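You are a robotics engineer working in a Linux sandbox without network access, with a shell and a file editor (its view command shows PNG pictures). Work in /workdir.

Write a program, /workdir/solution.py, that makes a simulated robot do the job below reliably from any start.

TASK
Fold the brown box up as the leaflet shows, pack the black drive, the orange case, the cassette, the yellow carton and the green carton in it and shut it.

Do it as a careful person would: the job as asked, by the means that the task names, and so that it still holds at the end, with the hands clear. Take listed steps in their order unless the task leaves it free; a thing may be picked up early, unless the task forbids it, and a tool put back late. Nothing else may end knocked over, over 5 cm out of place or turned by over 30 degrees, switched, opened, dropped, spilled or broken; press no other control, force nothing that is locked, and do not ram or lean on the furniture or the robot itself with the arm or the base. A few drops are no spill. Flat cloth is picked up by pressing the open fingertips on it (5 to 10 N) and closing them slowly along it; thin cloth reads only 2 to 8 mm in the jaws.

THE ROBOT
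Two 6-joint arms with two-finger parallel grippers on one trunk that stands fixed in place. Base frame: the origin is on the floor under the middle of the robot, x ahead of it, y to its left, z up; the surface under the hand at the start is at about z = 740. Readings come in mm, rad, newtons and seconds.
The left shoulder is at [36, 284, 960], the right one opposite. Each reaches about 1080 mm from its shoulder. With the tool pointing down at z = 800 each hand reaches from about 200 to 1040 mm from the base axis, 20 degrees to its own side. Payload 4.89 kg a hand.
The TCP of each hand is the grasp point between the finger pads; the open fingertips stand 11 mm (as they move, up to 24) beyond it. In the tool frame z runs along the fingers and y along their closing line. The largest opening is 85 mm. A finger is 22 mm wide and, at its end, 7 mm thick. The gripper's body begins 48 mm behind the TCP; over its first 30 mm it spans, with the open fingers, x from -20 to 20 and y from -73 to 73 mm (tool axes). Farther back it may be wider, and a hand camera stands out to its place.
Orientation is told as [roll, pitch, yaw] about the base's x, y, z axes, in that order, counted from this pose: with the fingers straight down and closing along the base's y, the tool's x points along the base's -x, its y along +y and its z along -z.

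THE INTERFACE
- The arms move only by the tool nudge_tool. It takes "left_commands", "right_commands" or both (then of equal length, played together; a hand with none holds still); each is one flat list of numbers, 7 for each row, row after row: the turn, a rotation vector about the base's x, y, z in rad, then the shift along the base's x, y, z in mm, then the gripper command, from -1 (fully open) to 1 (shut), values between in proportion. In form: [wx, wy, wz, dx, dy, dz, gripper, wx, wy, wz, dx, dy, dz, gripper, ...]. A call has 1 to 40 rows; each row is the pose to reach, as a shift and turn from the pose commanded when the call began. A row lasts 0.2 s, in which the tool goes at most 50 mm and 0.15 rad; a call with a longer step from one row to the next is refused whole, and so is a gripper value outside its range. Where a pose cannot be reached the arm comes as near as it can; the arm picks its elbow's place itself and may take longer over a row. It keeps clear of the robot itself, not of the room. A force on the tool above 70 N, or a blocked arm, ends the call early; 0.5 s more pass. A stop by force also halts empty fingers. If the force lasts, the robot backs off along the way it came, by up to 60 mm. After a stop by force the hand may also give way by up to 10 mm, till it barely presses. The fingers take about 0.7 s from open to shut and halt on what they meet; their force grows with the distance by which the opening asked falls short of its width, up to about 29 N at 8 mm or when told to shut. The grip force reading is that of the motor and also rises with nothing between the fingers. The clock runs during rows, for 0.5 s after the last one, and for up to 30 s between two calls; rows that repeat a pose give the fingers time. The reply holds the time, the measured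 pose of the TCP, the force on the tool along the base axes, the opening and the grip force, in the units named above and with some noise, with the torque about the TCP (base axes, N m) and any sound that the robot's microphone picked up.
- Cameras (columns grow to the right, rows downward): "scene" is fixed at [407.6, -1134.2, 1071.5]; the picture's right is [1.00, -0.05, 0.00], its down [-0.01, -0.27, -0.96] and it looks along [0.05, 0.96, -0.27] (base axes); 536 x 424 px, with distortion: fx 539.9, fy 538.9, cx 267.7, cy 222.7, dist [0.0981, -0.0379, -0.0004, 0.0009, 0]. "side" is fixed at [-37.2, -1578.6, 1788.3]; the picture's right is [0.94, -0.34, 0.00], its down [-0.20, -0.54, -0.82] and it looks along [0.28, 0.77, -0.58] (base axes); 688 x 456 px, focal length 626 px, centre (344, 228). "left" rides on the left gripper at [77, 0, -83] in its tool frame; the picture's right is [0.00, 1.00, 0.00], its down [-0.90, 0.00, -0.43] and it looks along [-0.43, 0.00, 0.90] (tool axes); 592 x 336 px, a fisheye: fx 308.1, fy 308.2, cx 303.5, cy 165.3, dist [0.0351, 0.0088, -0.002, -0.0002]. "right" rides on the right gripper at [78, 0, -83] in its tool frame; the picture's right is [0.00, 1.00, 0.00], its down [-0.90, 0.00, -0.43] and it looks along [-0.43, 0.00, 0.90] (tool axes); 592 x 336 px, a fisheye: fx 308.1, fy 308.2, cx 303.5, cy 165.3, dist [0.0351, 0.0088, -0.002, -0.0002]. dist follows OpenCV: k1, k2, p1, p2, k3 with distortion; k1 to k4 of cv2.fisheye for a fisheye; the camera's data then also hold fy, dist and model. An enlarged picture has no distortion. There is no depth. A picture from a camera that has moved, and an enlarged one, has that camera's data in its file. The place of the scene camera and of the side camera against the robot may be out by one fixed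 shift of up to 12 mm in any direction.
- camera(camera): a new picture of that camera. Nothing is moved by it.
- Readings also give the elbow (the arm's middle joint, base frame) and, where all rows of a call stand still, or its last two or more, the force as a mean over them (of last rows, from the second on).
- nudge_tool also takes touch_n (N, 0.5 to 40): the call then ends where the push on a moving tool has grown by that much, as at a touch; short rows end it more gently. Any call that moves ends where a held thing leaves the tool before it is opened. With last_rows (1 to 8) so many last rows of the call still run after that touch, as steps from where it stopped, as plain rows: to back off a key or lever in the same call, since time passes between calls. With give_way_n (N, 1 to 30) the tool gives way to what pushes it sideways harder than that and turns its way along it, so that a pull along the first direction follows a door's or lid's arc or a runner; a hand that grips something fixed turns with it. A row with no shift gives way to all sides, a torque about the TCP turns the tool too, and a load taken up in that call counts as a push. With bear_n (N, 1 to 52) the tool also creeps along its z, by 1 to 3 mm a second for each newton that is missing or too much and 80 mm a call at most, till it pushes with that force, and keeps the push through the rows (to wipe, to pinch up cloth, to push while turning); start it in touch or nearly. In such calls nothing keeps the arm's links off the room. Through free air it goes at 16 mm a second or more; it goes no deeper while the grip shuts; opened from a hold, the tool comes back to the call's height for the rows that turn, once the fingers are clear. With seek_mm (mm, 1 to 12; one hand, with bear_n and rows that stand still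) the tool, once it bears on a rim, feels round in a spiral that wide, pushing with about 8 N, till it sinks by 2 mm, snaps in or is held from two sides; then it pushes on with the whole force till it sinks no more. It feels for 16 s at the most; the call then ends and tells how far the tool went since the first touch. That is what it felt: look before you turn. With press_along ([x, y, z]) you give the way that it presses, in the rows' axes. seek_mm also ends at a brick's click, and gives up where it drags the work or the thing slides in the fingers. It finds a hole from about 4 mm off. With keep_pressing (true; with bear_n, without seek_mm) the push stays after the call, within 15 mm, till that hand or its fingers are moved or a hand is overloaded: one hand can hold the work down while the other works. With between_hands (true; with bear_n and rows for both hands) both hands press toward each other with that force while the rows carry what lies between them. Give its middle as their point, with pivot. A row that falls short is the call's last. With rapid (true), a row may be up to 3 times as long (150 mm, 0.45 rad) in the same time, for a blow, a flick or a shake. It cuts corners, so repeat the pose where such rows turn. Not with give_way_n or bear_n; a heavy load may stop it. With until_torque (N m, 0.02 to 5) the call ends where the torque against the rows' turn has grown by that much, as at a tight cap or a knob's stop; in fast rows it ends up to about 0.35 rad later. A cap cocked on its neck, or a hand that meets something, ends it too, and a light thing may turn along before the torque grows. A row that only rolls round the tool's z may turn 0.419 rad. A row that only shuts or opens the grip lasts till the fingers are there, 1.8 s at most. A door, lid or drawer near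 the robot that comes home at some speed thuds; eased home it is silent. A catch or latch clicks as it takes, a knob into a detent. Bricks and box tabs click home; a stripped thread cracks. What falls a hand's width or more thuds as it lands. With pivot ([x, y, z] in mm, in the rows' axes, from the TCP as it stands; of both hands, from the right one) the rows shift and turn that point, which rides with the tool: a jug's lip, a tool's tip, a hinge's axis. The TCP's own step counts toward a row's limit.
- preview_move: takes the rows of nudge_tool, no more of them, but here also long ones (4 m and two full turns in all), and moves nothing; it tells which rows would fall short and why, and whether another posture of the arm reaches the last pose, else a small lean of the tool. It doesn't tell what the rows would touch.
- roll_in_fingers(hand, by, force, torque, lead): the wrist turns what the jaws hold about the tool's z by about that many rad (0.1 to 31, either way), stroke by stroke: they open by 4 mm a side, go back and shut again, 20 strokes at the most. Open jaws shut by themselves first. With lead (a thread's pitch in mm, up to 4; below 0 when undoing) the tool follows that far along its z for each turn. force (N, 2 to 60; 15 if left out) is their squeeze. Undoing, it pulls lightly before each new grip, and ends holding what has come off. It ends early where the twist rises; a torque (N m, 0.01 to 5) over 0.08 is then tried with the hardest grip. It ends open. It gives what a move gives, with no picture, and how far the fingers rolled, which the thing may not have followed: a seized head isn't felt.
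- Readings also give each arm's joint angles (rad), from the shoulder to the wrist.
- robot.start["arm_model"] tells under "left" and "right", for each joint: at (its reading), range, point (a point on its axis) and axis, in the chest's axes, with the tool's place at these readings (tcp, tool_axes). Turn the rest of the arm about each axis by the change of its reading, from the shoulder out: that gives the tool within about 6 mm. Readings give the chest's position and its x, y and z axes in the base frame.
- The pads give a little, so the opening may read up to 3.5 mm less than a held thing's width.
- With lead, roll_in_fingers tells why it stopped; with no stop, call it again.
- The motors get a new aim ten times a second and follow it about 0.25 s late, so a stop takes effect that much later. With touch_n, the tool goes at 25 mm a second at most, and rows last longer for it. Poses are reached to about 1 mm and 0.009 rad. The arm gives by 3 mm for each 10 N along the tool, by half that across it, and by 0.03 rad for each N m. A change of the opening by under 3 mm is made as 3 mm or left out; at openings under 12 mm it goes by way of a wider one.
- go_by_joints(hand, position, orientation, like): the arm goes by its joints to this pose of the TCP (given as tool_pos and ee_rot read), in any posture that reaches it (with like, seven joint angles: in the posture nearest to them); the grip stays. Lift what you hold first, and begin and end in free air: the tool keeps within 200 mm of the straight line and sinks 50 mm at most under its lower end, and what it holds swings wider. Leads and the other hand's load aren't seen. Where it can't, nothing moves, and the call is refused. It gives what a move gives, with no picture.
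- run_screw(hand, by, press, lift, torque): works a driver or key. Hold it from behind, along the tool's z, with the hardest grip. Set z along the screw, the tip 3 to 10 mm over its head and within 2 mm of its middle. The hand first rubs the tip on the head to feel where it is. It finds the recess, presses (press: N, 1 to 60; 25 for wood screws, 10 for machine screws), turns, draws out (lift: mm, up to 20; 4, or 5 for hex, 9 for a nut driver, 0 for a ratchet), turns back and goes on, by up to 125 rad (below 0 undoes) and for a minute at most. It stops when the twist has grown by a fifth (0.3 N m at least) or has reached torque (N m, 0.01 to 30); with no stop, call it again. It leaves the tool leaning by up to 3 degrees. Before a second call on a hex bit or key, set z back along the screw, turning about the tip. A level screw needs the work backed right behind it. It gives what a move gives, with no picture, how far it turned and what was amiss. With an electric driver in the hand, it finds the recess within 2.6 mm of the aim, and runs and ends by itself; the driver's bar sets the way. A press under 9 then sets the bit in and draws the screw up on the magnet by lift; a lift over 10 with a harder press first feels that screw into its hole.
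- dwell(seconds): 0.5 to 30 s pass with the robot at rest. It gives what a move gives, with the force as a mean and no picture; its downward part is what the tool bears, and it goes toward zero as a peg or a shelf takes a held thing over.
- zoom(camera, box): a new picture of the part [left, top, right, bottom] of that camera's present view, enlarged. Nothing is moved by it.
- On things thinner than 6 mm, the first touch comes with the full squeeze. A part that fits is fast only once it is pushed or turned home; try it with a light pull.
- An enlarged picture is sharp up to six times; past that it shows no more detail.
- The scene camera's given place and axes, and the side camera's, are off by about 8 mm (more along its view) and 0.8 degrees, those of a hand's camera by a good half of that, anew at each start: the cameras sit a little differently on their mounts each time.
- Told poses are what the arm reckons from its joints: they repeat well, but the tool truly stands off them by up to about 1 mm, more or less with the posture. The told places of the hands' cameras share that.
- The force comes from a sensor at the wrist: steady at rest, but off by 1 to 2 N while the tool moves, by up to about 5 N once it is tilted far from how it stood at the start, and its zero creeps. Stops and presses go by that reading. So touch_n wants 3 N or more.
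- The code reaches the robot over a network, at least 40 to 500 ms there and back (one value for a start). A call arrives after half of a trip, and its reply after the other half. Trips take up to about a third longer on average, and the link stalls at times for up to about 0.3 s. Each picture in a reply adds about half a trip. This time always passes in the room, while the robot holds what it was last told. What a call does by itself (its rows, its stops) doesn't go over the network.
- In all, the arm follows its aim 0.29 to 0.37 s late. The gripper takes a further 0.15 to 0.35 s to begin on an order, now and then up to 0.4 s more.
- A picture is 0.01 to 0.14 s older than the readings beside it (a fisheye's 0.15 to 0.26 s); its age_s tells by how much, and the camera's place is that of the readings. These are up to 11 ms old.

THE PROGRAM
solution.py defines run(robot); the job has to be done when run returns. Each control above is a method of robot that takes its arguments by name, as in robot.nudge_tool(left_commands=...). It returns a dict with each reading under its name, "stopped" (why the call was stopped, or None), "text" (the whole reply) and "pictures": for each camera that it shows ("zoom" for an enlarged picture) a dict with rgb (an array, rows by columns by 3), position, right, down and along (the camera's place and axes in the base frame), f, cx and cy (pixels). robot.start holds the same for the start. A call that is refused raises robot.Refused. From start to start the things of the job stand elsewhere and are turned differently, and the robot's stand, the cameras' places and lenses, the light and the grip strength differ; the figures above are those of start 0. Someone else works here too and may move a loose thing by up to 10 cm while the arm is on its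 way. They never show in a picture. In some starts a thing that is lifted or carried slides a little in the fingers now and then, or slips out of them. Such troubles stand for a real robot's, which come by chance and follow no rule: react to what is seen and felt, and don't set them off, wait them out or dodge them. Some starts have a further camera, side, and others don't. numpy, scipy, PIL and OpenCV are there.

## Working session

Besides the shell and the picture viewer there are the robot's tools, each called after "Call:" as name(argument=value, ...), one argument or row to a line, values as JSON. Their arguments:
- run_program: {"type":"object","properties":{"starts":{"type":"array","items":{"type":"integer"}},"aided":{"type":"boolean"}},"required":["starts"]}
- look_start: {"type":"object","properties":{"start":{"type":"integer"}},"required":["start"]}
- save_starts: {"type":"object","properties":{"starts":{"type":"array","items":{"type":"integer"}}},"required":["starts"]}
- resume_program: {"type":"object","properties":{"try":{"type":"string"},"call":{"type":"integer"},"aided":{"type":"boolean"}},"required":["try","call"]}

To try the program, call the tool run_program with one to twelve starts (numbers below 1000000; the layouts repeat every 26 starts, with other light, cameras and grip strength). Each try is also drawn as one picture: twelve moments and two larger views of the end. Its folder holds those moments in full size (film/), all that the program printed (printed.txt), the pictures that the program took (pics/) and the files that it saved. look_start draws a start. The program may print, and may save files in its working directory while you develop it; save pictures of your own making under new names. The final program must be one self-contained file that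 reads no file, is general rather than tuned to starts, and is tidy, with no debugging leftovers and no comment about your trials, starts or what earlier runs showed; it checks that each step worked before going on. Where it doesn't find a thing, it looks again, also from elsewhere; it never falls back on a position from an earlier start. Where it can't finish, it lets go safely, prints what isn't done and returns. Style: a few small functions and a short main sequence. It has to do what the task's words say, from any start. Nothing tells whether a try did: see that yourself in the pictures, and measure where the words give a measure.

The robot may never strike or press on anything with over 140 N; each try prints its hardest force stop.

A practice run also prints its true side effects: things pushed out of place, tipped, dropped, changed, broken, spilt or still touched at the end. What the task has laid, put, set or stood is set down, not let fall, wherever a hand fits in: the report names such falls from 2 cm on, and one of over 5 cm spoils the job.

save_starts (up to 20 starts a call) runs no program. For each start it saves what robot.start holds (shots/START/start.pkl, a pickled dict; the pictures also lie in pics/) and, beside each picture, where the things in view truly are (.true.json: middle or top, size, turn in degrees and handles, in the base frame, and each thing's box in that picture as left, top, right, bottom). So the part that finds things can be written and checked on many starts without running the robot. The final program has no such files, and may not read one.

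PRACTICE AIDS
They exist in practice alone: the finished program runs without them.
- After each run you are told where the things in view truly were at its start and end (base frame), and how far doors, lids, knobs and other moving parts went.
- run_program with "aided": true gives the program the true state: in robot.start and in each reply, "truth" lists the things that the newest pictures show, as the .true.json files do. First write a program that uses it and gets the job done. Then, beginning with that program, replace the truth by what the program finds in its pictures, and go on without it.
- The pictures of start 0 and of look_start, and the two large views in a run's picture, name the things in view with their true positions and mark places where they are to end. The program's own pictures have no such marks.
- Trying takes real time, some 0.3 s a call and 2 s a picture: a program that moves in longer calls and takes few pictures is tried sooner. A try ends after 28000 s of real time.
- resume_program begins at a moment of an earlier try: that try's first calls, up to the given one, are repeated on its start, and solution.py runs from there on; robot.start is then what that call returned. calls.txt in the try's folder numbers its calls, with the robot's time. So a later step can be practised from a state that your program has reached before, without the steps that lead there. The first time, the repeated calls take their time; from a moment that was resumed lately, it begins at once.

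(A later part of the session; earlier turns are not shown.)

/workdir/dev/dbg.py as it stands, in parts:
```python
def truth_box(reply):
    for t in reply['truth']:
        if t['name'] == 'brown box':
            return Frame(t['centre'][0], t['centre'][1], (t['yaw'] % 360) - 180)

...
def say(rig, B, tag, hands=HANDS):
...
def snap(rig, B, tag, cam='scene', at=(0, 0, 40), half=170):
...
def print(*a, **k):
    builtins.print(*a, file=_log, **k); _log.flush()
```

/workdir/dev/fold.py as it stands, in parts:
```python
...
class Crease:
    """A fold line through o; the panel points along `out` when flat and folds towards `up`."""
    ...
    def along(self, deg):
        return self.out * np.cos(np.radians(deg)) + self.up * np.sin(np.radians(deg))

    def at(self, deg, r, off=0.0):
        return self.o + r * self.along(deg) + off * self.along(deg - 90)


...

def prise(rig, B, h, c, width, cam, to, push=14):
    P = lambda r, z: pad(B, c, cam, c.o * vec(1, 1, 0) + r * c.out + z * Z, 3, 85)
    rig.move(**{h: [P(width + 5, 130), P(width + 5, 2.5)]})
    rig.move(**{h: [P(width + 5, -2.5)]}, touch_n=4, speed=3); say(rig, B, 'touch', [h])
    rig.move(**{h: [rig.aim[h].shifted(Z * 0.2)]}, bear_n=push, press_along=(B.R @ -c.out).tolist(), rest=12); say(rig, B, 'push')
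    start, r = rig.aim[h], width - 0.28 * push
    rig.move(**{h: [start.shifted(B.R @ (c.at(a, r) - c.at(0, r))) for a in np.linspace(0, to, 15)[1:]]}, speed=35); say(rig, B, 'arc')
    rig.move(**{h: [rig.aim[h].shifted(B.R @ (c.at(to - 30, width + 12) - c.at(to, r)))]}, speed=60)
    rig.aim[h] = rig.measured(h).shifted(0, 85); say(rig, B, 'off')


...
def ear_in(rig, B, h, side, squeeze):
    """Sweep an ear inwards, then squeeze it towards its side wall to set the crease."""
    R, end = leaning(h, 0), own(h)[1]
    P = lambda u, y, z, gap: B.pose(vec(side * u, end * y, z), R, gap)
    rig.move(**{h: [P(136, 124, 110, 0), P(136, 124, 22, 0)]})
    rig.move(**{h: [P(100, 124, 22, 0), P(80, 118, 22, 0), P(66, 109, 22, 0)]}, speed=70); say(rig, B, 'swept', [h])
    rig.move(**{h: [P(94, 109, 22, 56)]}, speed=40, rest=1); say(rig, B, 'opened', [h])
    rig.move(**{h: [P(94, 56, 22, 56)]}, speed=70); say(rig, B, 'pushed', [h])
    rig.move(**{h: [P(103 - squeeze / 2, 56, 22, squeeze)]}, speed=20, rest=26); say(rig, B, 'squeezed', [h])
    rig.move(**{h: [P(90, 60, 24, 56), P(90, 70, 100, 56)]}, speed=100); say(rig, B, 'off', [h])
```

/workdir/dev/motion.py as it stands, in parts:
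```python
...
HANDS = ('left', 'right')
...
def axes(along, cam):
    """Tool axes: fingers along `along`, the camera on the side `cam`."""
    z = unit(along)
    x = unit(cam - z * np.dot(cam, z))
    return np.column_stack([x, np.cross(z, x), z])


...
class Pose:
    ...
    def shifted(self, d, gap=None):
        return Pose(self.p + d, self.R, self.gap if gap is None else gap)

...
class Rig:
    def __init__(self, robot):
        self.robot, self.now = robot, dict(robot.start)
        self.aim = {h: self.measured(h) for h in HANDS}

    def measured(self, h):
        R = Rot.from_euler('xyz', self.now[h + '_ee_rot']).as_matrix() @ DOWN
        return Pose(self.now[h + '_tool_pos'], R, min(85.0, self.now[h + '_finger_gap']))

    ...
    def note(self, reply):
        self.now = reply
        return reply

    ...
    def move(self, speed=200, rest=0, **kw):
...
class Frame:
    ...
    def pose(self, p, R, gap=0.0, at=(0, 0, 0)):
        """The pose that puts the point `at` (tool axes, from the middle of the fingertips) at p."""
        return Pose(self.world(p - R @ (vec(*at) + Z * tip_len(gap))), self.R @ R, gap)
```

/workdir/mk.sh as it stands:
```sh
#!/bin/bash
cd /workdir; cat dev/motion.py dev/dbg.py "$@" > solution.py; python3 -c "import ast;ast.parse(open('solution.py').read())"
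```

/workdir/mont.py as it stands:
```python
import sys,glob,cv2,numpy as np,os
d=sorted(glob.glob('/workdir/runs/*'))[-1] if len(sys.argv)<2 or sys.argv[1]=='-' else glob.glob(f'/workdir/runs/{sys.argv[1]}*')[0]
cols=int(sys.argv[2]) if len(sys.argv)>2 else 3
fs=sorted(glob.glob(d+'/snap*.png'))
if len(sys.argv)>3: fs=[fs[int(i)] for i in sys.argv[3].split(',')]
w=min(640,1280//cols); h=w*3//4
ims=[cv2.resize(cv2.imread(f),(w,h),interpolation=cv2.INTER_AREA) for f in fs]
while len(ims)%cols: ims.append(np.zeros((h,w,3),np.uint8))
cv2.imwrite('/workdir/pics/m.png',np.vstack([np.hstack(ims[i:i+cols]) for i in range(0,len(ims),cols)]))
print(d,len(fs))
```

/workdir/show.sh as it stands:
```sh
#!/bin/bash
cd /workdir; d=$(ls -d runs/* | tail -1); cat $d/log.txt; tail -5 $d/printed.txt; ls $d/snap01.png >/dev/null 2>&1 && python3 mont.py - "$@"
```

View /workdir/pics/m.png

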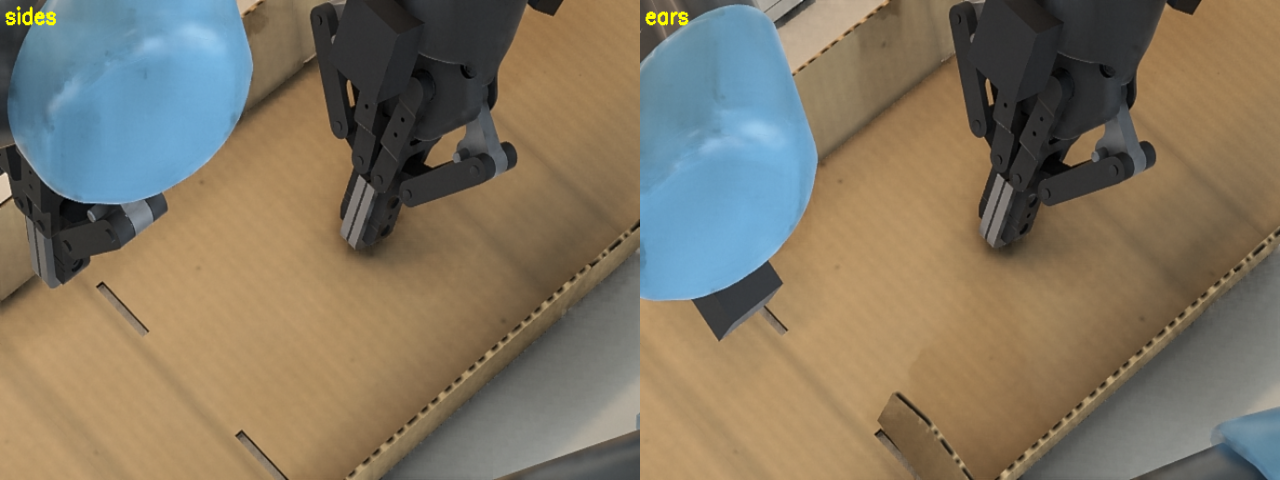

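```bash
cd /workdir; python3 - <<'E'
s=open('/workdir/dev/fold.py').read()
s=s.replace("[P(90, 60, 24, 56), P(90, 70, 100, 56)]}, speed=100)","[P(94, 66, 22, 56), P(94, 106, 22, 56), P(94, 112, 100, 56)]}, speed=120)")
s=s.replace("def prise(rig, B, h, c, width, cam, to, push=14):","def prise(rig, B, h, c, width, cam, to, push=14, bow=0):").replace("(c.at(a, r) - c.at(0, r))","(c.at(a, r - bow * a / to) - c.at(0, r))")
s+='''

def roll_front(rig, B):
    h = 'left'
    c = Crease((0, 86.5, T), Y, Z)
    def P(p, lean, gap, edge):
        """The inner finger's tip at p: its back (edge = 7) or its pad (edge = 0)."""
        return B.pose(p, axes(-c.along(90 - lean), -X), gap, at=(0, -gap / 2 - edge, 0))
    def inner(bend, r):
        return c.at(90, 51) + 6.7 * c.along(90 + bend / 2) + r * c.along(90 + bend) + T * c.along(bend)
    rig.move(**{h: [P(c.at(14, 122) + Z * 60, 30, 0, 7), P(c.at(14, 122), 30, 0, 7)]}); say(rig, B, 'under', [h])
    rig.move(**{h: [P(c.at(a, np.interp(a, [20, 60], [102, 96]), T), np.interp(a, [30, 90], [30, 25]), 0, 7) for a in np.linspace(18, 90, 10)]}, speed=80); say(rig, B, 'wall up', [h])
    for b in (30, 60, 90):
        rig.move(**{h: [P(inner(a, 39), np.interp(a, [0, 60], [25, 0]), 0, np.interp(a, [60, 90], [7, 3])) for a in (b - 15, b)]}, speed=60); say(rig, B, f'bend {b}', [h])
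    snap(rig, B, 'b90', at=(0, 70, 40), half=130)
    rig.move(**{h: [P(inner(90, 39), 0, 50, 3)]}, speed=30, rest=1); say(rig, B, 'open', [h])
    for b in (110, 130, 150, 165, 180):
        path = []
        for a in (b - 8, b):
            p = inner(a, 36)
            path.append(P(p, 0, 88.5 - p[1], 0))
        rig.move(**{h: path}, speed=30, rest=1); say(rig, B, f'bend {b}', [h])
        if b in (130, 180): snap(rig, B, f'b{b}', at=(0, 70, 40), half=130)
    print(rig.now['text'][-300:])
'''
open('/workdir/dev/fold.py','w').write(s)
E
cat > dev/e3.py <<'E'
def run(robot):
    rig = Rig(robot); B = truth_box(robot.start)
    rig.note(robot.camera(camera='left')) if 0 else None
    rig.now = rig.note(robot.dwell(seconds=0.5)); rig.aim = {h: rig.measured(h) for h in HANDS}
    prise(rig,B,'left',Crease((0,86.5,T),Y,Z),107.5,-X,55,push=11,bow=4)
    roll_front(rig,truth_box(rig.now))
    rig.move(left=[rig.aim['left'].shifted(0,30), rig.aim['left'].shifted(Z*100,30)], speed=80); say(rig,B,'end')
    snap(rig, B, 'end', at=(0, 70, 40), half=130)
E
python3 - <<'E'
s=open('/workdir/dev/motion.py').read()
s=s.replace("self.robot, self.now = robot, dict(robot.start)\n","self.robot, self.now = robot, dict(robot.start)\n        if 'left_tool_pos' not in self.now:\n            self.now = robot.dwell(seconds=0.5)\n")
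open('/workdir/dev/motion.py','w').write(s)
E
sed -i '/robot.camera(camera=.left.)) if 0/d;/rig.now = rig.note(robot.dwell/d' dev/e3.py
./mk.sh dev/fold.py dev/e3.py
```

```text
(no output)
```

Call:
resume_program(
  try="runs/013_start7",
  call=41,
  aided=true,
)

```text
start 7: the program ran to its end; ended at 153 s after 22 calls; force stops 0; side effects: rushes box is still touched; picture: runs/014_start7/film.png
truly, at the start (base frame, mm): brown box middle [567.0, -146.0, 741.0], turned 175.0 degrees; black drive middle [492.0, 161.0, 752.0], turned 169.0 degrees; brown box inside top [567.0, -147.0, 743.0], turned 175.0 degrees; orange case middle [409.0, 170.0, 752.0], turned 161.0 degrees; cassette middle [451.0, 314.0, 752.0], turned 168.0 degrees; yellow carton middle [531.0, 294.0, 757.0], turned 162.0 degrees; green carton middle [449.0, 236.0, 757.0], turned -102.0 degrees; brown box left side middle [689.0, -156.0, 741.0], turned to 0.0 degrees (shut 90.0, open 0.0); brown box left front ear middle [699.0, -44.0, 741.0], turned to -0.0 degrees (shut 90.0, open 0.0); brown box front wall middle [577.0, -34.0, 741.0], turned to -0.0 degrees (shut 90.0, open 0.0); brown box wall top middle [580.0, -5.0, 741.0], turned to -0.0 degrees (shut 90.0, open 0.0); brown box inner wall middle [582.0, 23.0, 741.0], turned to -0.0 degrees (shut 90.0, open 0.0); rushes tray middle [470.0, 237.0, 745.0], turned 166.0 degrees; brown box left back ear middle [679.0, -268.0, 741.0], turned to 0.0 degrees (shut 90.0, open 0.0); brown box back wall middle [558.0, -257.0, 741.0], turned to -0.0 degrees (shut 90.0, open 0.0); brown box right side middle [446.0, -135.0, 741.0], turned to 0.0 degrees (shut 90.0, open 0.0)
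truly, at the end (base frame, mm): brown box middle [572.0, -146.0, 741.0], turned 175.0 degrees; black drive middle [492.0, 161.0, 752.0], turned 169.0 degrees; brown box inside top [572.0, -148.0, 743.0], turned 175.0 degrees; orange case middle [409.0, 170.0, 752.0], turned 161.0 degrees; cassette middle [451.0, 314.0, 752.0], turned 168.0 degrees; yellow carton middle [531.0, 294.0, 757.0], turned 162.0 degrees; green carton middle [449.0, 236.0, 757.0], turned -102.0 degrees; brown box back wall middle [563.0, -258.0, 741.0], turned to 0.3 degrees (shut 90.0, open 0.0); brown box right side middle [468.0, -138.0, 766.0], turned to 71.8 degrees (shut 90.0, open 0.0); brown box left side middle [677.0, -154.0, 766.0], turned to 70.4 degrees (shut 90.0, open 0.0); brown box right back ear middle [459.0, -249.0, 766.0], turned to 0.0 degrees (shut 90.0, open 0.0); brown box left back ear middle [668.0, -266.0, 765.0], turned to 0.0 degrees (shut 90.0, open 0.0); brown box left front ear middle [656.0, -70.0, 775.0], turned to 90.4 degrees (shut 90.0, open 0.0); brown box right front ear middle [502.0, -57.0, 775.0], turned to 89.4 degrees (shut 90.0, open 0.0); brown box front wall middle [581.0, -35.0, 746.0], turned to 10.0 degrees (shut 90.0, open 0.0); brown box wall top middle [583.0, -6.0, 751.0], turned to 2.7 degrees (shut 90.0, open 0.0)
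truly, parts that move: brown box left side turns from 90 (shut) to 0 (open) degrees: 0 at the start, 0 to 131.1 on the way, 70.4 at the end; brown box left front ear turns from 90 (shut) to 0 (open) degrees: -0 at the start, -0 to 155 on the way, 90.4 at the end; brown box front wall turns from 90 (shut) to 0 (open) degrees: -0 at the start, -0 to 10 on the way, 10 at the end; brown box wall top turns from 90 (shut) to 0 (open) degrees: -0 at the start, -0 to 2.7 on the way, 2.7 at the end; brown box inner wall turns from 90 (shut) to 0 (open) degrees: -0 at the start, -1.4 to -0 on the way, -1.4 at the end; brown box left back ear turns from 90 (shut) to 0 (open) degrees: 0 at the start, 0 to 0 on the way, 0 at the end; brown box back wall turns from 90 (shut) to 0 (open) degrees: -0 at the start, -0 to 0.3 on the way, 0.3 at the end; brown box right side turns from 90 (shut) to 0 (open) degrees: 0 at the start, 0 to 132.3 on the way, 71.8 at the end
```

```bash
cd /workdir; ./show.sh 2; tail -2 $(ls -d runs/* | tail -1)/calls.txt
```

```text
touch t=116.5 L tip[-0.2, 156.1, 2.5] F[1.2, -0.8, 0.7] g85.0 rfe=89 lfe=90 rs=72 ls=70 STOP 8 (left hand): the force on the tool changed by as much as w
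push t=120.0 L tip[-0.6, 150.0, 2.1] F[0.3, 9.7, 0.9] g85.0 R tip[0.8, -35.2, 4.5] F[-4.1, -0.9, 35.3] g0.0 rfe=89 lfe=90 rs=72 ls=70
arc t=125.4 L tip[-1.5, 99.8, 84.8] F[0.2, -0.7, 0.5] g85.0 R tip[0.9, -35.4, 4.7] F[-3.5, -1.7, 35.2] g0.0 fw=10 wt=3 rfe=89 lfe=90 iw=-1 rs=72 ls=70
off t=127.3 L tip[-0.7, 148.2, 50.0] F[0.2, -0.6, 0.1] g85.0 R tip[1.0, -35.4, 4.7] F[-3.6, -1.9, 35.5] g0.0 iw=-1 wt=3 fw=10 rfe=89 lfe=90 rs=72 ls=70
under t=129.5 L tip[0.1, 211.4, 27.5] F[-0.3, -0.1, -1.7] g0.0 iw=-1 wt=3 rs=72 ls=70 fw=10 lfe=90
wall up t=132.6 L tip[-0.3, 94.4, 94.6] F[0.5, -0.6, -1.6] g0.0 fw=10 wt=3 rs=72 ls=70 lfe=90 rfe=89 iw=-1
bend 30 t=134.3 L tip[-0.0, 73.9, 91.6] F[0.7, 0.1, -1.0] g0.0 lfe=90 rfe=89 rs=72 ls=70 fw=10 wt=3
bend 60 t=136.0 L tip[-0.5, 57.2, 79.0] F[-0.1, 0.4, 0.6] g0.0 lfe=90 rfe=89 fw=10 rs=72 ls=70 wt=3
bend 90 t=137.3 L tip[-0.3, 45.6, 58.0] F[0.2, 0.1, 0.2] g0.0 lfe=90 rfe=89 fw=10 rs=72 ls=70 wt=3
  snap b90 bw=0 lfe=90 rfe=89 fw=10 rs=72 ls=70 wt=3 rbe=0 lbe=0 | box [572.0, -146.0, 741.0] 175.0 tilt 0
open t=140.4 L tip[-0.1, 70.8, 58.6] F[0.3, -1.1, -0.2] g49.9 fw=10 lfe=90 rfe=89 wt=3 rs=72 ls=70 iw=-1
bend 110 t=142.2 L tip[-0.5, 67.8, 45.1] F[0.6, 0.2, 0.4] g41.6 fw=10 lfe=90 rfe=89 wt=3 iw=-1 rs=72 ls=70
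bend 130 t=143.9 L tip[0.2, 70.7, 33.6] F[-0.4, -0.2, 0.1] g36.8 fw=10 lfe=90 rfe=89 wt=3 iw=-1 rs=72 ls=70
  snap b130 fw=10 bw=0 lfe=90 rfe=89 wt=3 iw=-1 rs=72 ls=70 rbe=0 | box [572.0, -146.0, 741.0] 175.0 tilt 0
bend 150 t=146.1 L tip[-0.4, 74.8, 23.3] F[0.5, -0.4, 0.3] g27.6 fw=10 wt=3 lfe=90 rfe=89 iw=-1 rs=72 ls=70
bend 165 t=147.6 L tip[0.3, 78.7, 19.0] F[-0.1, -0.5, 0.1] g19.6 fw=10 wt=3 lfe=90 rfe=89 iw=-1 rs=72 ls=70
bend 180 t=149.1 L tip[-0.1, 83.1, 16.5] F[0.2, -0.4, 0.0] g10.3 fw=10 wt=3 lfe=90 rfe=89 iw=-1 rs=72 ls=70
  snap b180 fw=10 wt=3 bw=0 lfe=90 rfe=89 iw=-1 rs=72 ls=70 rbe=0 | box [572.0, -146.0, 741.0] 175.0 tilt 0
_grip_force: 30.8
right_joint angles: [0.028, 0.515, 0.0, 2.108, 2.674, 1.227, -1.447]
right_elbow: [269.0, -407.0, 1330.0]
left joints allow a turn about the tool's z of: [3.491, -2.443]
chest position: [-0.6, 0.2, 960.2]
chest axes: [[1.0, 0.0, 0.0007], [0.0, 1.0, -0.0002], [-0.0007, 0.0002, 1.0]]
end t=152.6 L tip[0.9, 83.3, 117.5] F[1.3, 0.5, -0.9] g30.4 R tip[1.3, -35.2, 4.7] F[-2.5, -1.1, 34.5] g0.0 rs=72 ls=70 lfe=90 rfe=89 fw=10 wt=3
  snap end bw=0 rs=72 ls=70 rbe=0 lbe=0 lfe=90 rfe=89 fw=10 wt=3 | box [572.0, -146.0, 741.0] 175.0 tilt 0
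/workdir/runs/014_start7 4
62 152.6 s nudge_tool
63 152.9 s zoom
```

View /workdir/pics/m.png

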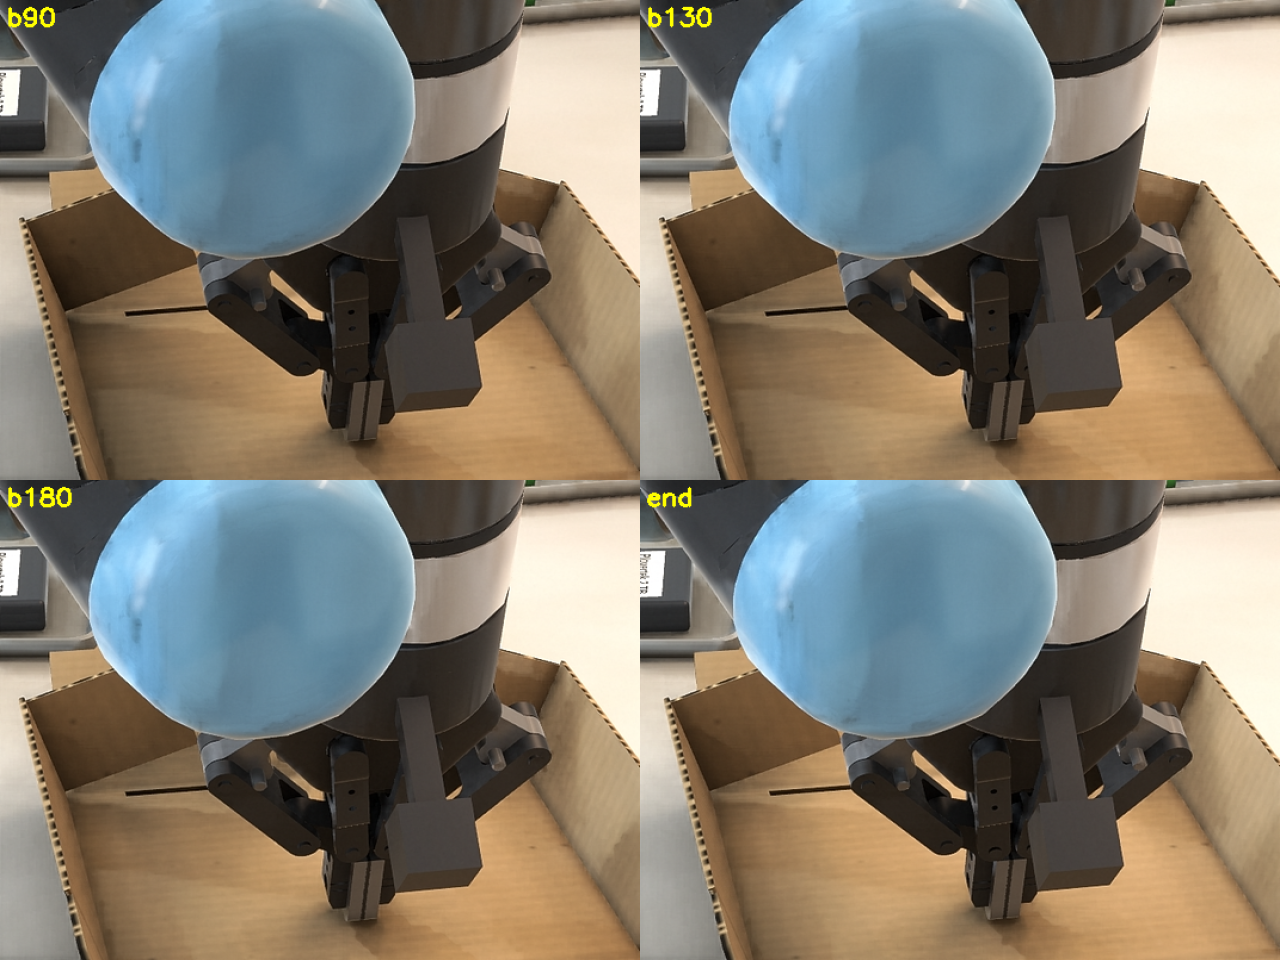

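```bash
cd /workdir && cat mk.sh show.sh && cat dev/motion.py dev/dbg.py
```

```text
#!/bin/bash
cd /workdir; cat dev/motion.py dev/dbg.py "$@" > solution.py; python3 -c "import ast;ast.parse(open('solution.py').read())"
#!/bin/bash
cd /workdir; d=$(ls -d runs/* | tail -1); cat $d/log.txt; tail -5 $d/printed.txt; ls $d/snap01.png >/dev/null 2>&1 && python3 mont.py - "$@"
import numpy as np
import cv2
from scipy.spatial.transform import Rotation as Rot

DOWN = np.diag([-1.0, 1.0, -1.0])
X, Y, Z = np.eye(3)
HANDS = ('left', 'right')


def vec(*v):
    return np.array(v, float)


def unit(v):
    return np.asarray(v, float) / np.linalg.norm(v)


def turn(axis, deg):
    return Rot.from_rotvec(unit(axis) * np.radians(deg)).as_matrix()


def axes(along, cam):
    """Tool axes: fingers along `along`, the camera on the side `cam`."""
    z = unit(along)
    x = unit(cam - z * np.dot(cam, z))
    return np.column_stack([x, np.cross(z, x), z])


def tip_len(gap):
    return np.sqrt(57.5 ** 2 - (gap / 2 - 5.5) ** 2) - 33.0


class Pose:
    def __init__(self, p, R, gap):
        self.p, self.R, self.gap = np.array(p, float), R, gap

    def shifted(self, d, gap=None):
        return Pose(self.p + d, self.R, self.gap if gap is None else gap)

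    def towards(self, other, s):
        w = Rot.from_matrix(other.R @ self.R.T).as_rotvec()
        return Pose(self.p + s * (other.p - self.p), Rot.from_rotvec(s * w).as_matrix() @ self.R,
                    self.gap + s * (other.gap - self.gap))

    def distance(self, other):
        return np.linalg.norm(other.p - self.p), Rot.from_matrix(other.R @ self.R.T).magnitude()


class Rig:
    def __init__(self, robot):
        self.robot, self.now = robot, dict(robot.start)
        if 'left_tool_pos' not in self.now:
            self.now = robot.dwell(seconds=0.5)
        self.aim = {h: self.measured(h) for h in HANDS}

    def measured(self, h):
        R = Rot.from_euler('xyz', self.now[h + '_ee_rot']).as_matrix() @ DOWN
        return Pose(self.now[h + '_tool_pos'], R, min(85.0, self.now[h + '_finger_gap']))

    def force(self, h):
        return np.array(self.now.get(h + '_mean force', self.now[h + '_contact_force']))

    def note(self, reply):
        self.now = reply
        return reply

    def rows(self, h, path, speed):
        out, last = [], self.aim[h]
        for goal in path:
            d, a = last.distance(goal)
            n = int(np.ceil(max(d / (0.2 * speed), a / min(0.145, speed * 0.0015), 1e-3)))
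            out += [last.towards(goal, (i + 1) / n) for i in range(n)]
            last = goal
        return out

    def move(self, speed=200, rest=0, **kw):
        rows = {h: self.rows(h, kw.pop(h), speed) for h in HANDS if h in kw}
        n = max(len(r) for r in rows.values()) + rest
        rows = {h: r + r[-1:] * (n - len(r)) for h, r in rows.items()}
        for i in range(0, n, 40):
            args = {}
            for h, r in rows.items():
                a = self.aim[h]
                args[h + '_commands'] = [float(v) for q in r[i:i + 40] for v in (
                    *Rot.from_matrix(q.R @ a.R.T).as_rotvec(), *(q.p - a.p), np.clip(1 - q.gap / 42.5, -1, 1))]
            reply = self.note(self.robot.nudge_tool(**args, **kw))
            for h, r in rows.items():
                self.aim[h] = r[i:i + 40][-1]
                if reply['stopped'] or 'bear_n' in kw:
                    self.aim[h] = self.measured(h).shifted(0, self.aim[h].gap)
            if reply['stopped']:
                break
        return reply

    def jump(self, h, pose, **kw):
        rpy = Rot.from_matrix(pose.R @ DOWN).as_euler('xyz')
        self.note(self.robot.go_by_joints(hand=h, position=pose.p.tolist(), orientation=rpy.tolist(), **kw))
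        self.aim[h] = pose.shifted(0, self.aim[h].gap)


class Frame:
    def __init__(self, x, y, yaw, z=740.0):
        self.o, self.yaw, self.R = vec(x, y, z), yaw, turn(Z, yaw)

    def world(self, p):
        return np.asarray(p, float) @ self.R.T + self.o

    def local(self, p):
        return (np.asarray(p, float) - self.o) @ self.R

    def pose(self, p, R, gap=0.0, at=(0, 0, 0)):
        """The pose that puts the point `at` (tool axes, from the middle of the fingertips) at p."""
        return Pose(self.world(p - R @ (vec(*at) + Z * tip_len(gap))), self.R @ R, gap)

def truth_box(reply):
    for t in reply['truth']:
        if t['name'] == 'brown box':
            return Frame(t['centre'][0], t['centre'][1], (t['yaw'] % 360) - 180)

def angles(reply, brief=False):
    short = lambda n: ''.join(w[0] for w in n[10:].split()) if n[10:] not in ('lid', 'lid flap') else n[10:].replace('lid f', 'f')
    s = ' '.join(f"{short(t['name'])}={t['now']:.0f}" for t in reply.get('truth', []) if 'now' in t and not (brief and abs(t['now']) < .5))
    for t in reply.get('truth', []):
        if t['name'] == 'brown box' and not brief:
            s += f" | box {t['centre']} {t['yaw']} tilt {t['tilt']}"
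    return s

def say(rig, B, tag, hands=HANDS):
    s = f"{tag} t={rig.now['t']:.1f}"
    for h in hands:
        m = rig.measured(h)
        tip = B.local(m.p + m.R[:, 2] * tip_len(m.gap))
        s += f" {h[0].upper()} tip{np.round(tip, 1).tolist()} F{np.round(rig.force(h) @ B.R, 1).tolist()} g{m.gap:.1f}"
    s += ' ' + angles(rig.now, True)
    if rig.now['stopped']:
        s += ' STOP ' + str(rig.now['stopped'])[15:75]
    for k in rig.now:
        if 'sound' in k or 'heard' in k or 'mic' in k:
            s += f' {k}={rig.now[k]}'
    print(s)

def proj(c, P):
    P = np.asarray(P, float) - c['position']
    return vec(c['cx'] + c['f'] * (P @ c['right']) / (P @ c['along']), c['cy'] + c['f'] * (P @ c['down']) / (P @ c['along']))

def snap(rig, B, tag, cam='scene', at=(0, 0, 40), half=170):
    c = rig.robot.start['pictures'].get(cam) if 'pictures' in rig.robot.start and cam in rig.robot.start['pictures'] else None
    if c is None:
        CAMS.setdefault(cam, None)
        if CAMS[cam] is None:
            CAMS[cam] = rig.robot.camera(camera=cam)['pictures'][cam]
        c = CAMS[cam]
    P = B.world(at)
    u, v = proj(c, P)
    r = half * c['f'] / np.linalg.norm(P - c['position'])
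    H, W = c['rgb'].shape[:2]
    rep = rig.robot.zoom(camera=cam, box=[int(max(0, u - r)), int(max(0, v - r * .75)), int(min(W, u + r)), int(min(H, v + r * .75))])
    im = rep['pictures']['zoom']['rgb'][:, :, ::-1].copy()
    cv2.putText(im, tag, (5, 22), 0, 0.7, (0, 255, 255), 2)
    SN[0] += 1
    cv2.imwrite(f'snap{SN[0]:02d}.png', im)
    print('  snap', tag, angles(rep))
CAMS = {}
SN = [0]
import builtins
_log = open('log.txt', 'w')
def print(*a, **k):
    builtins.print(*a, file=_log, **k); _log.flush()
```

```bash
cd /workdir && cat dev/fold.py dev/e2.py dev/e3.py && ls runs && cat lib.py tab.py
```

```text
T = 1.4


class Crease:
    """A fold line through o; the panel points along `out` when flat and folds towards `up`."""

    def __init__(self, o, out, up):
        self.o, self.out, self.up = vec(*o), out, up
        self.axis = np.cross(out, up)

    def along(self, deg):
        return self.out * np.cos(np.radians(deg)) + self.up * np.sin(np.radians(deg))

    def at(self, deg, r, off=0.0):
        return self.o + r * self.along(deg) + off * self.along(deg - 90)


def own(h):
    return Y if h == 'left' else -Y


def leaning(h, deg):
    return axes(-Z * np.cos(np.radians(deg)) - own(h) * np.sin(np.radians(deg)), own(h))


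def hold(rig, B, h, x, y, lean=20, force=35):
    R = leaning(h, lean)
    rig.move(**{h: [B.pose(vec(x, y, 130), R, at=(11, 0, 0)), B.pose(vec(x, y, 7), R, at=(11, 0, 0))]})
    rig.move(**{h: [rig.aim[h]]}, bear_n=force, press_along=[0, 0, -1], keep_pressing=True, rest=6)


def lift_off(rig, h, by=40):
    rig.move(**{h: [rig.aim[h].shifted(Z * by)]})
    rig.aim[h] = rig.measured(h).shifted(0, rig.aim[h].gap)


def pad(B, c, cam, p, lean, gap):
    """Pose with the tip of the outer finger's pad at p, its face towards the crease."""
    R = axes(-c.along(90 - lean), cam)
    return B.pose(p, R, gap, at=(0, np.sign(R[:, 1] @ c.out) * gap / 2, 0))


def prise(rig, B, h, c, width, cam, to, push=14, bow=0):
    P = lambda r, z: pad(B, c, cam, c.o * vec(1, 1, 0) + r * c.out + z * Z, 3, 85)
    rig.move(**{h: [P(width + 5, 130), P(width + 5, 2.5)]})
    rig.move(**{h: [P(width + 5, -2.5)]}, touch_n=4, speed=3); say(rig, B, 'touch', [h])
    rig.move(**{h: [rig.aim[h].shifted(Z * 0.2)]}, bear_n=push, press_along=(B.R @ -c.out).tolist(), rest=12); say(rig, B, 'push')
    start, r = rig.aim[h], width - 0.28 * push
    rig.move(**{h: [start.shifted(B.R @ (c.at(a, r - bow * a / to) - c.at(0, r))) for a in np.linspace(0, to, 15)[1:]]}, speed=35); say(rig, B, 'arc')
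    rig.move(**{h: [rig.aim[h].shifted(B.R @ (c.at(to - 30, width + 12) - c.at(to, r)))]}, speed=60)
    rig.aim[h] = rig.measured(h).shifted(0, 85); say(rig, B, 'off')


def push_over(rig, B, h, c, width, cam, frm, to, lean=15, gap=40):
    down = -c.along(90 - lean)
    def P(a, off=T):
        p = c.at(a, width, off) + 9 * down if a < 90 - lean else c.at(a, width - 9, off)
        return pad(B, c, cam, p, lean, gap)
    rig.move(**{h: [P(frm - 14).shifted(B.R @ c.out * 6 + Z * 15), P(frm - 14).shifted(B.R @ c.out * 6)]}, speed=100)
    rig.move(**{h: [P(a) for a in np.linspace(frm - 10, to, 16)]}, speed=70, rest=24); say(rig, B, 'over')
    rig.move(**{h: [P(a) for a in np.linspace(to, 70, 6)]}, speed=120); say(rig, B, 'back')
    rig.move(**{h: [rig.aim[h].shifted(Z * 70)]})




def ear_in(rig, B, h, side, squeeze):
    """Sweep an ear inwards, then squeeze it towards its side wall to set the crease."""
    R, end = leaning(h, 0), own(h)[1]
    P = lambda u, y, z, gap: B.pose(vec(side * u, end * y, z), R, gap)
    rig.move(**{h: [P(136, 124, 110, 0), P(136, 124, 22, 0)]})
    rig.move(**{h: [P(100, 124, 22, 0), P(80, 118, 22, 0), P(66, 109, 22, 0)]}, speed=70); say(rig, B, 'swept', [h])
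    rig.move(**{h: [P(94, 109, 22, 56)]}, speed=40, rest=1); say(rig, B, 'opened', [h])
    rig.move(**{h: [P(94, 56, 22, 56)]}, speed=70); say(rig, B, 'pushed', [h])
    rig.move(**{h: [P(103 - squeeze / 2, 56, 22, squeeze)]}, speed=20, rest=26); say(rig, B, 'squeezed', [h])
    rig.move(**{h: [P(94, 66, 22, 56), P(94, 106, 22, 56), P(94, 112, 100, 56)]}, speed=120); say(rig, B, 'off', [h])


def roll_front(rig, B):
    h = 'left'
    c = Crease((0, 86.5, T), Y, Z)
    def P(p, lean, gap, edge):
        """The inner finger's tip at p: its back (edge = 7) or its pad (edge = 0)."""
        return B.pose(p, axes(-c.along(90 - lean), -X), gap, at=(0, -gap / 2 - edge, 0))
    def inner(bend, r):
        return c.at(90, 51) + 6.7 * c.along(90 + bend / 2) + r * c.along(90 + bend) + T * c.along(bend)
    rig.move(**{h: [P(c.at(14, 122) + Z * 60, 30, 0, 7), P(c.at(14, 122), 30, 0, 7)]}); say(rig, B, 'under', [h])
    rig.move(**{h: [P(c.at(a, np.interp(a, [20, 60], [102, 96]), T), np.interp(a, [30, 90], [30, 25]), 0, 7) for a in np.linspace(18, 90, 10)]}, speed=80); say(rig, B, 'wall up', [h])
    for b in (30, 60, 90):
        rig.move(**{h: [P(inner(a, 39), np.interp(a, [0, 60], [25, 0]), 0, np.interp(a, [60, 90], [7, 3])) for a in (b - 15, b)]}, speed=60); say(rig, B, f'bend {b}', [h])
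    snap(rig, B, 'b90', at=(0, 70, 40), half=130)
    rig.move(**{h: [P(inner(90, 39), 0, 50, 3)]}, speed=30, rest=1); say(rig, B, 'open', [h])
    for b in (110, 130, 150, 165, 180):
        path = []
        for a in (b - 8, b):
            p = inner(a, 36)
            path.append(P(p, 0, 88.5 - p[1], 0))
        rig.move(**{h: path}, speed=30, rest=1); say(rig, B, f'bend {b}', [h])
        if b in (130, 180): snap(rig, B, f'b{b}', at=(0, 70, 40), half=130)
    print(rig.now['text'][-300:])
def run(robot):
    rig = Rig(robot); B = truth_box(robot.start)
    rig.move(right=[B.pose(vec(0,-150,220), leaning('right',0),85)], left=[B.pose(vec(0,100,220), leaning('left',20))])
    hold(rig,B,'left',0,45)
    rig.note(robot.camera(camera='right'))
    for s in (-1,1):
        B = truth_box(rig.now)
        c = Crease((96.5*s,-40,T), s*X, Z)
        prise(rig,B,'right',c,51,-Y,70)
        B = truth_box(rig.now)
        push_over(rig,B,'right',c,51,-Y,35,136)
    lift_off(rig,'left'); rig.move(left=[B.pose(vec(0,150,150), leaning('left',0))], right=[B.pose(vec(0,-45,150), leaning('right',20))])
    B = truth_box(rig.now)
    hold(rig,B,'right',0,-45)
    snap(rig,B,'sides',half=140,cam='side')
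    for s in (-1,1):
        B = truth_box(rig.now)
        ear_in(rig,B,'left',s,25)
    rig.move(left=[B.pose(vec(0,190,150), axes(-Z,-X),85)])
    snap(rig,B,'ears',half=140,cam='side')
def run(robot):
    rig = Rig(robot); B = truth_box(robot.start)
    prise(rig,B,'left',Crease((0,86.5,T),Y,Z),107.5,-X,55,push=11,bow=4)
    roll_front(rig,truth_box(rig.now))
    rig.move(left=[rig.aim['left'].shifted(0,30), rig.aim['left'].shifted(Z*100,30)], speed=80); say(rig,B,'end')
    snap(rig, B, 'end', at=(0, 70, 40), half=130)
003_start0
004_start0
005_start7
006_start7
007_start7
008_start7
009_start7
010_start7
011_start7
012_start7
013_start7
014_start7
import json, numpy as np, cv2
def loadpic(f):
    c=json.load(open(f[:-4]+'.json'))
    c={k:(np.array(v) if isinstance(v,list) else v) for k,v in c.items()}
    c['rgb']=cv2.imread(f)[:,:,::-1].copy(); return c
def project(c,P):
    P=np.asarray(P,float)-c['position']
    x,y,z=P@c['right'],P@c['down'],P@c['along']
    m=c.get('model')
    if m=='fisheye':
        r=np.hypot(x,y)+1e-9; t=np.arctan2(r,z); k=c['dist']; t2=t*t
        s=t*(1+t2*(k[0]+t2*(k[1]+t2*(k[2]+t2*k[3]))))/r
        u,v=x*s,y*s
    else:
        u,v=x/z,y/z
        if m=='radial':
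            k1,k2,p1,p2,k3=c['dist']; r2=u*u+v*v; s=1+r2*(k1+r2*(k2+r2*k3))
            u,v=u*s+2*p1*u*v+p2*(r2+2*u*u),v*s+p1*(r2+2*v*v)+2*p2*u*v
    return np.stack([c['cx']+c['f']*u,c['cy']+c.get('fy',c['f'])*v],-1)
def rect(c,ctr,yaw,xr,yr,z,s):
    # image: columns = box y (from +y left to -y right), rows = box x (+x up)
    ys=np.arange(yr[1],yr[0],-1/s); xs=np.arange(xr[1],xr[0],-1/s)
    X,Y=np.meshgrid(xs,ys,indexing='ij'); a=np.radians(yaw)
    P=np.stack([ctr[0]+X*np.cos(a)-Y*np.sin(a),ctr[1]+X*np.sin(a)+Y*np.cos(a),X*0+z],-1)
    uv=project(c,P).astype(np.float32)
    return cv2.remap(c['rgb'],uv[...,0],uv[...,1],cv2.INTER_CUBIC)
import pickle, json, numpy as np
def load(s):
    seen={}
    for c in ['scene','side','left','right']:
        try: t=json.load(open(f'shots/{s}/pics/000_{c}.true.json'))
        except Exception as e: continue
        for th in t['things']: seen[th['name']]=th
    return seen
if __name__=='__main__':
  names=set()
  for s in range(26):
    d=pickle.load(open(f'shots/{s}/start.pkl','rb'))
    seen=load(s); names|=set(seen)
    f=lambda n:(f"{seen[n]['centre'][0]:.0f},{seen[n]['centre'][1]:.0f},{seen[n]['yaw']:.0f}" if n in seen else '-')
    print(s,'side' in d['pictures'],'box',f('brown box'),'green',f('green carton'),'leaf',f('box leaflet'),'aud',f('audio lead tray'),'scene',d['pictures']['scene']['position'].round())
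  print(sorted(names))
  parts={}
  for s in range(26):
    seen=load(s); b=seen['brown box']; a=np.radians(b['yaw']+180); R=np.array([[np.cos(a),np.sin(a),0],[-np.sin(a),np.cos(a),0],[0,0,1]]); c=np.array(b['centre']); c[2]=740
    for n,t in seen.items():
        if n.startswith('brown box ') and 'pivot' in t:
            parts.setdefault(n,[]).append(np.r_[R@(t['centre']-c),R@(t['pivot']-c),R@t['axis'],R@(t['handles'][0]-c) if 'handles' in t else [0,0,0],t['shut_open']])
  np.set_printoptions(precision=1,suppress=True,linewidth=200)
  for n,v in parts.items(): print(n[10:].ljust(16),len(v),np.mean(v,0))
```

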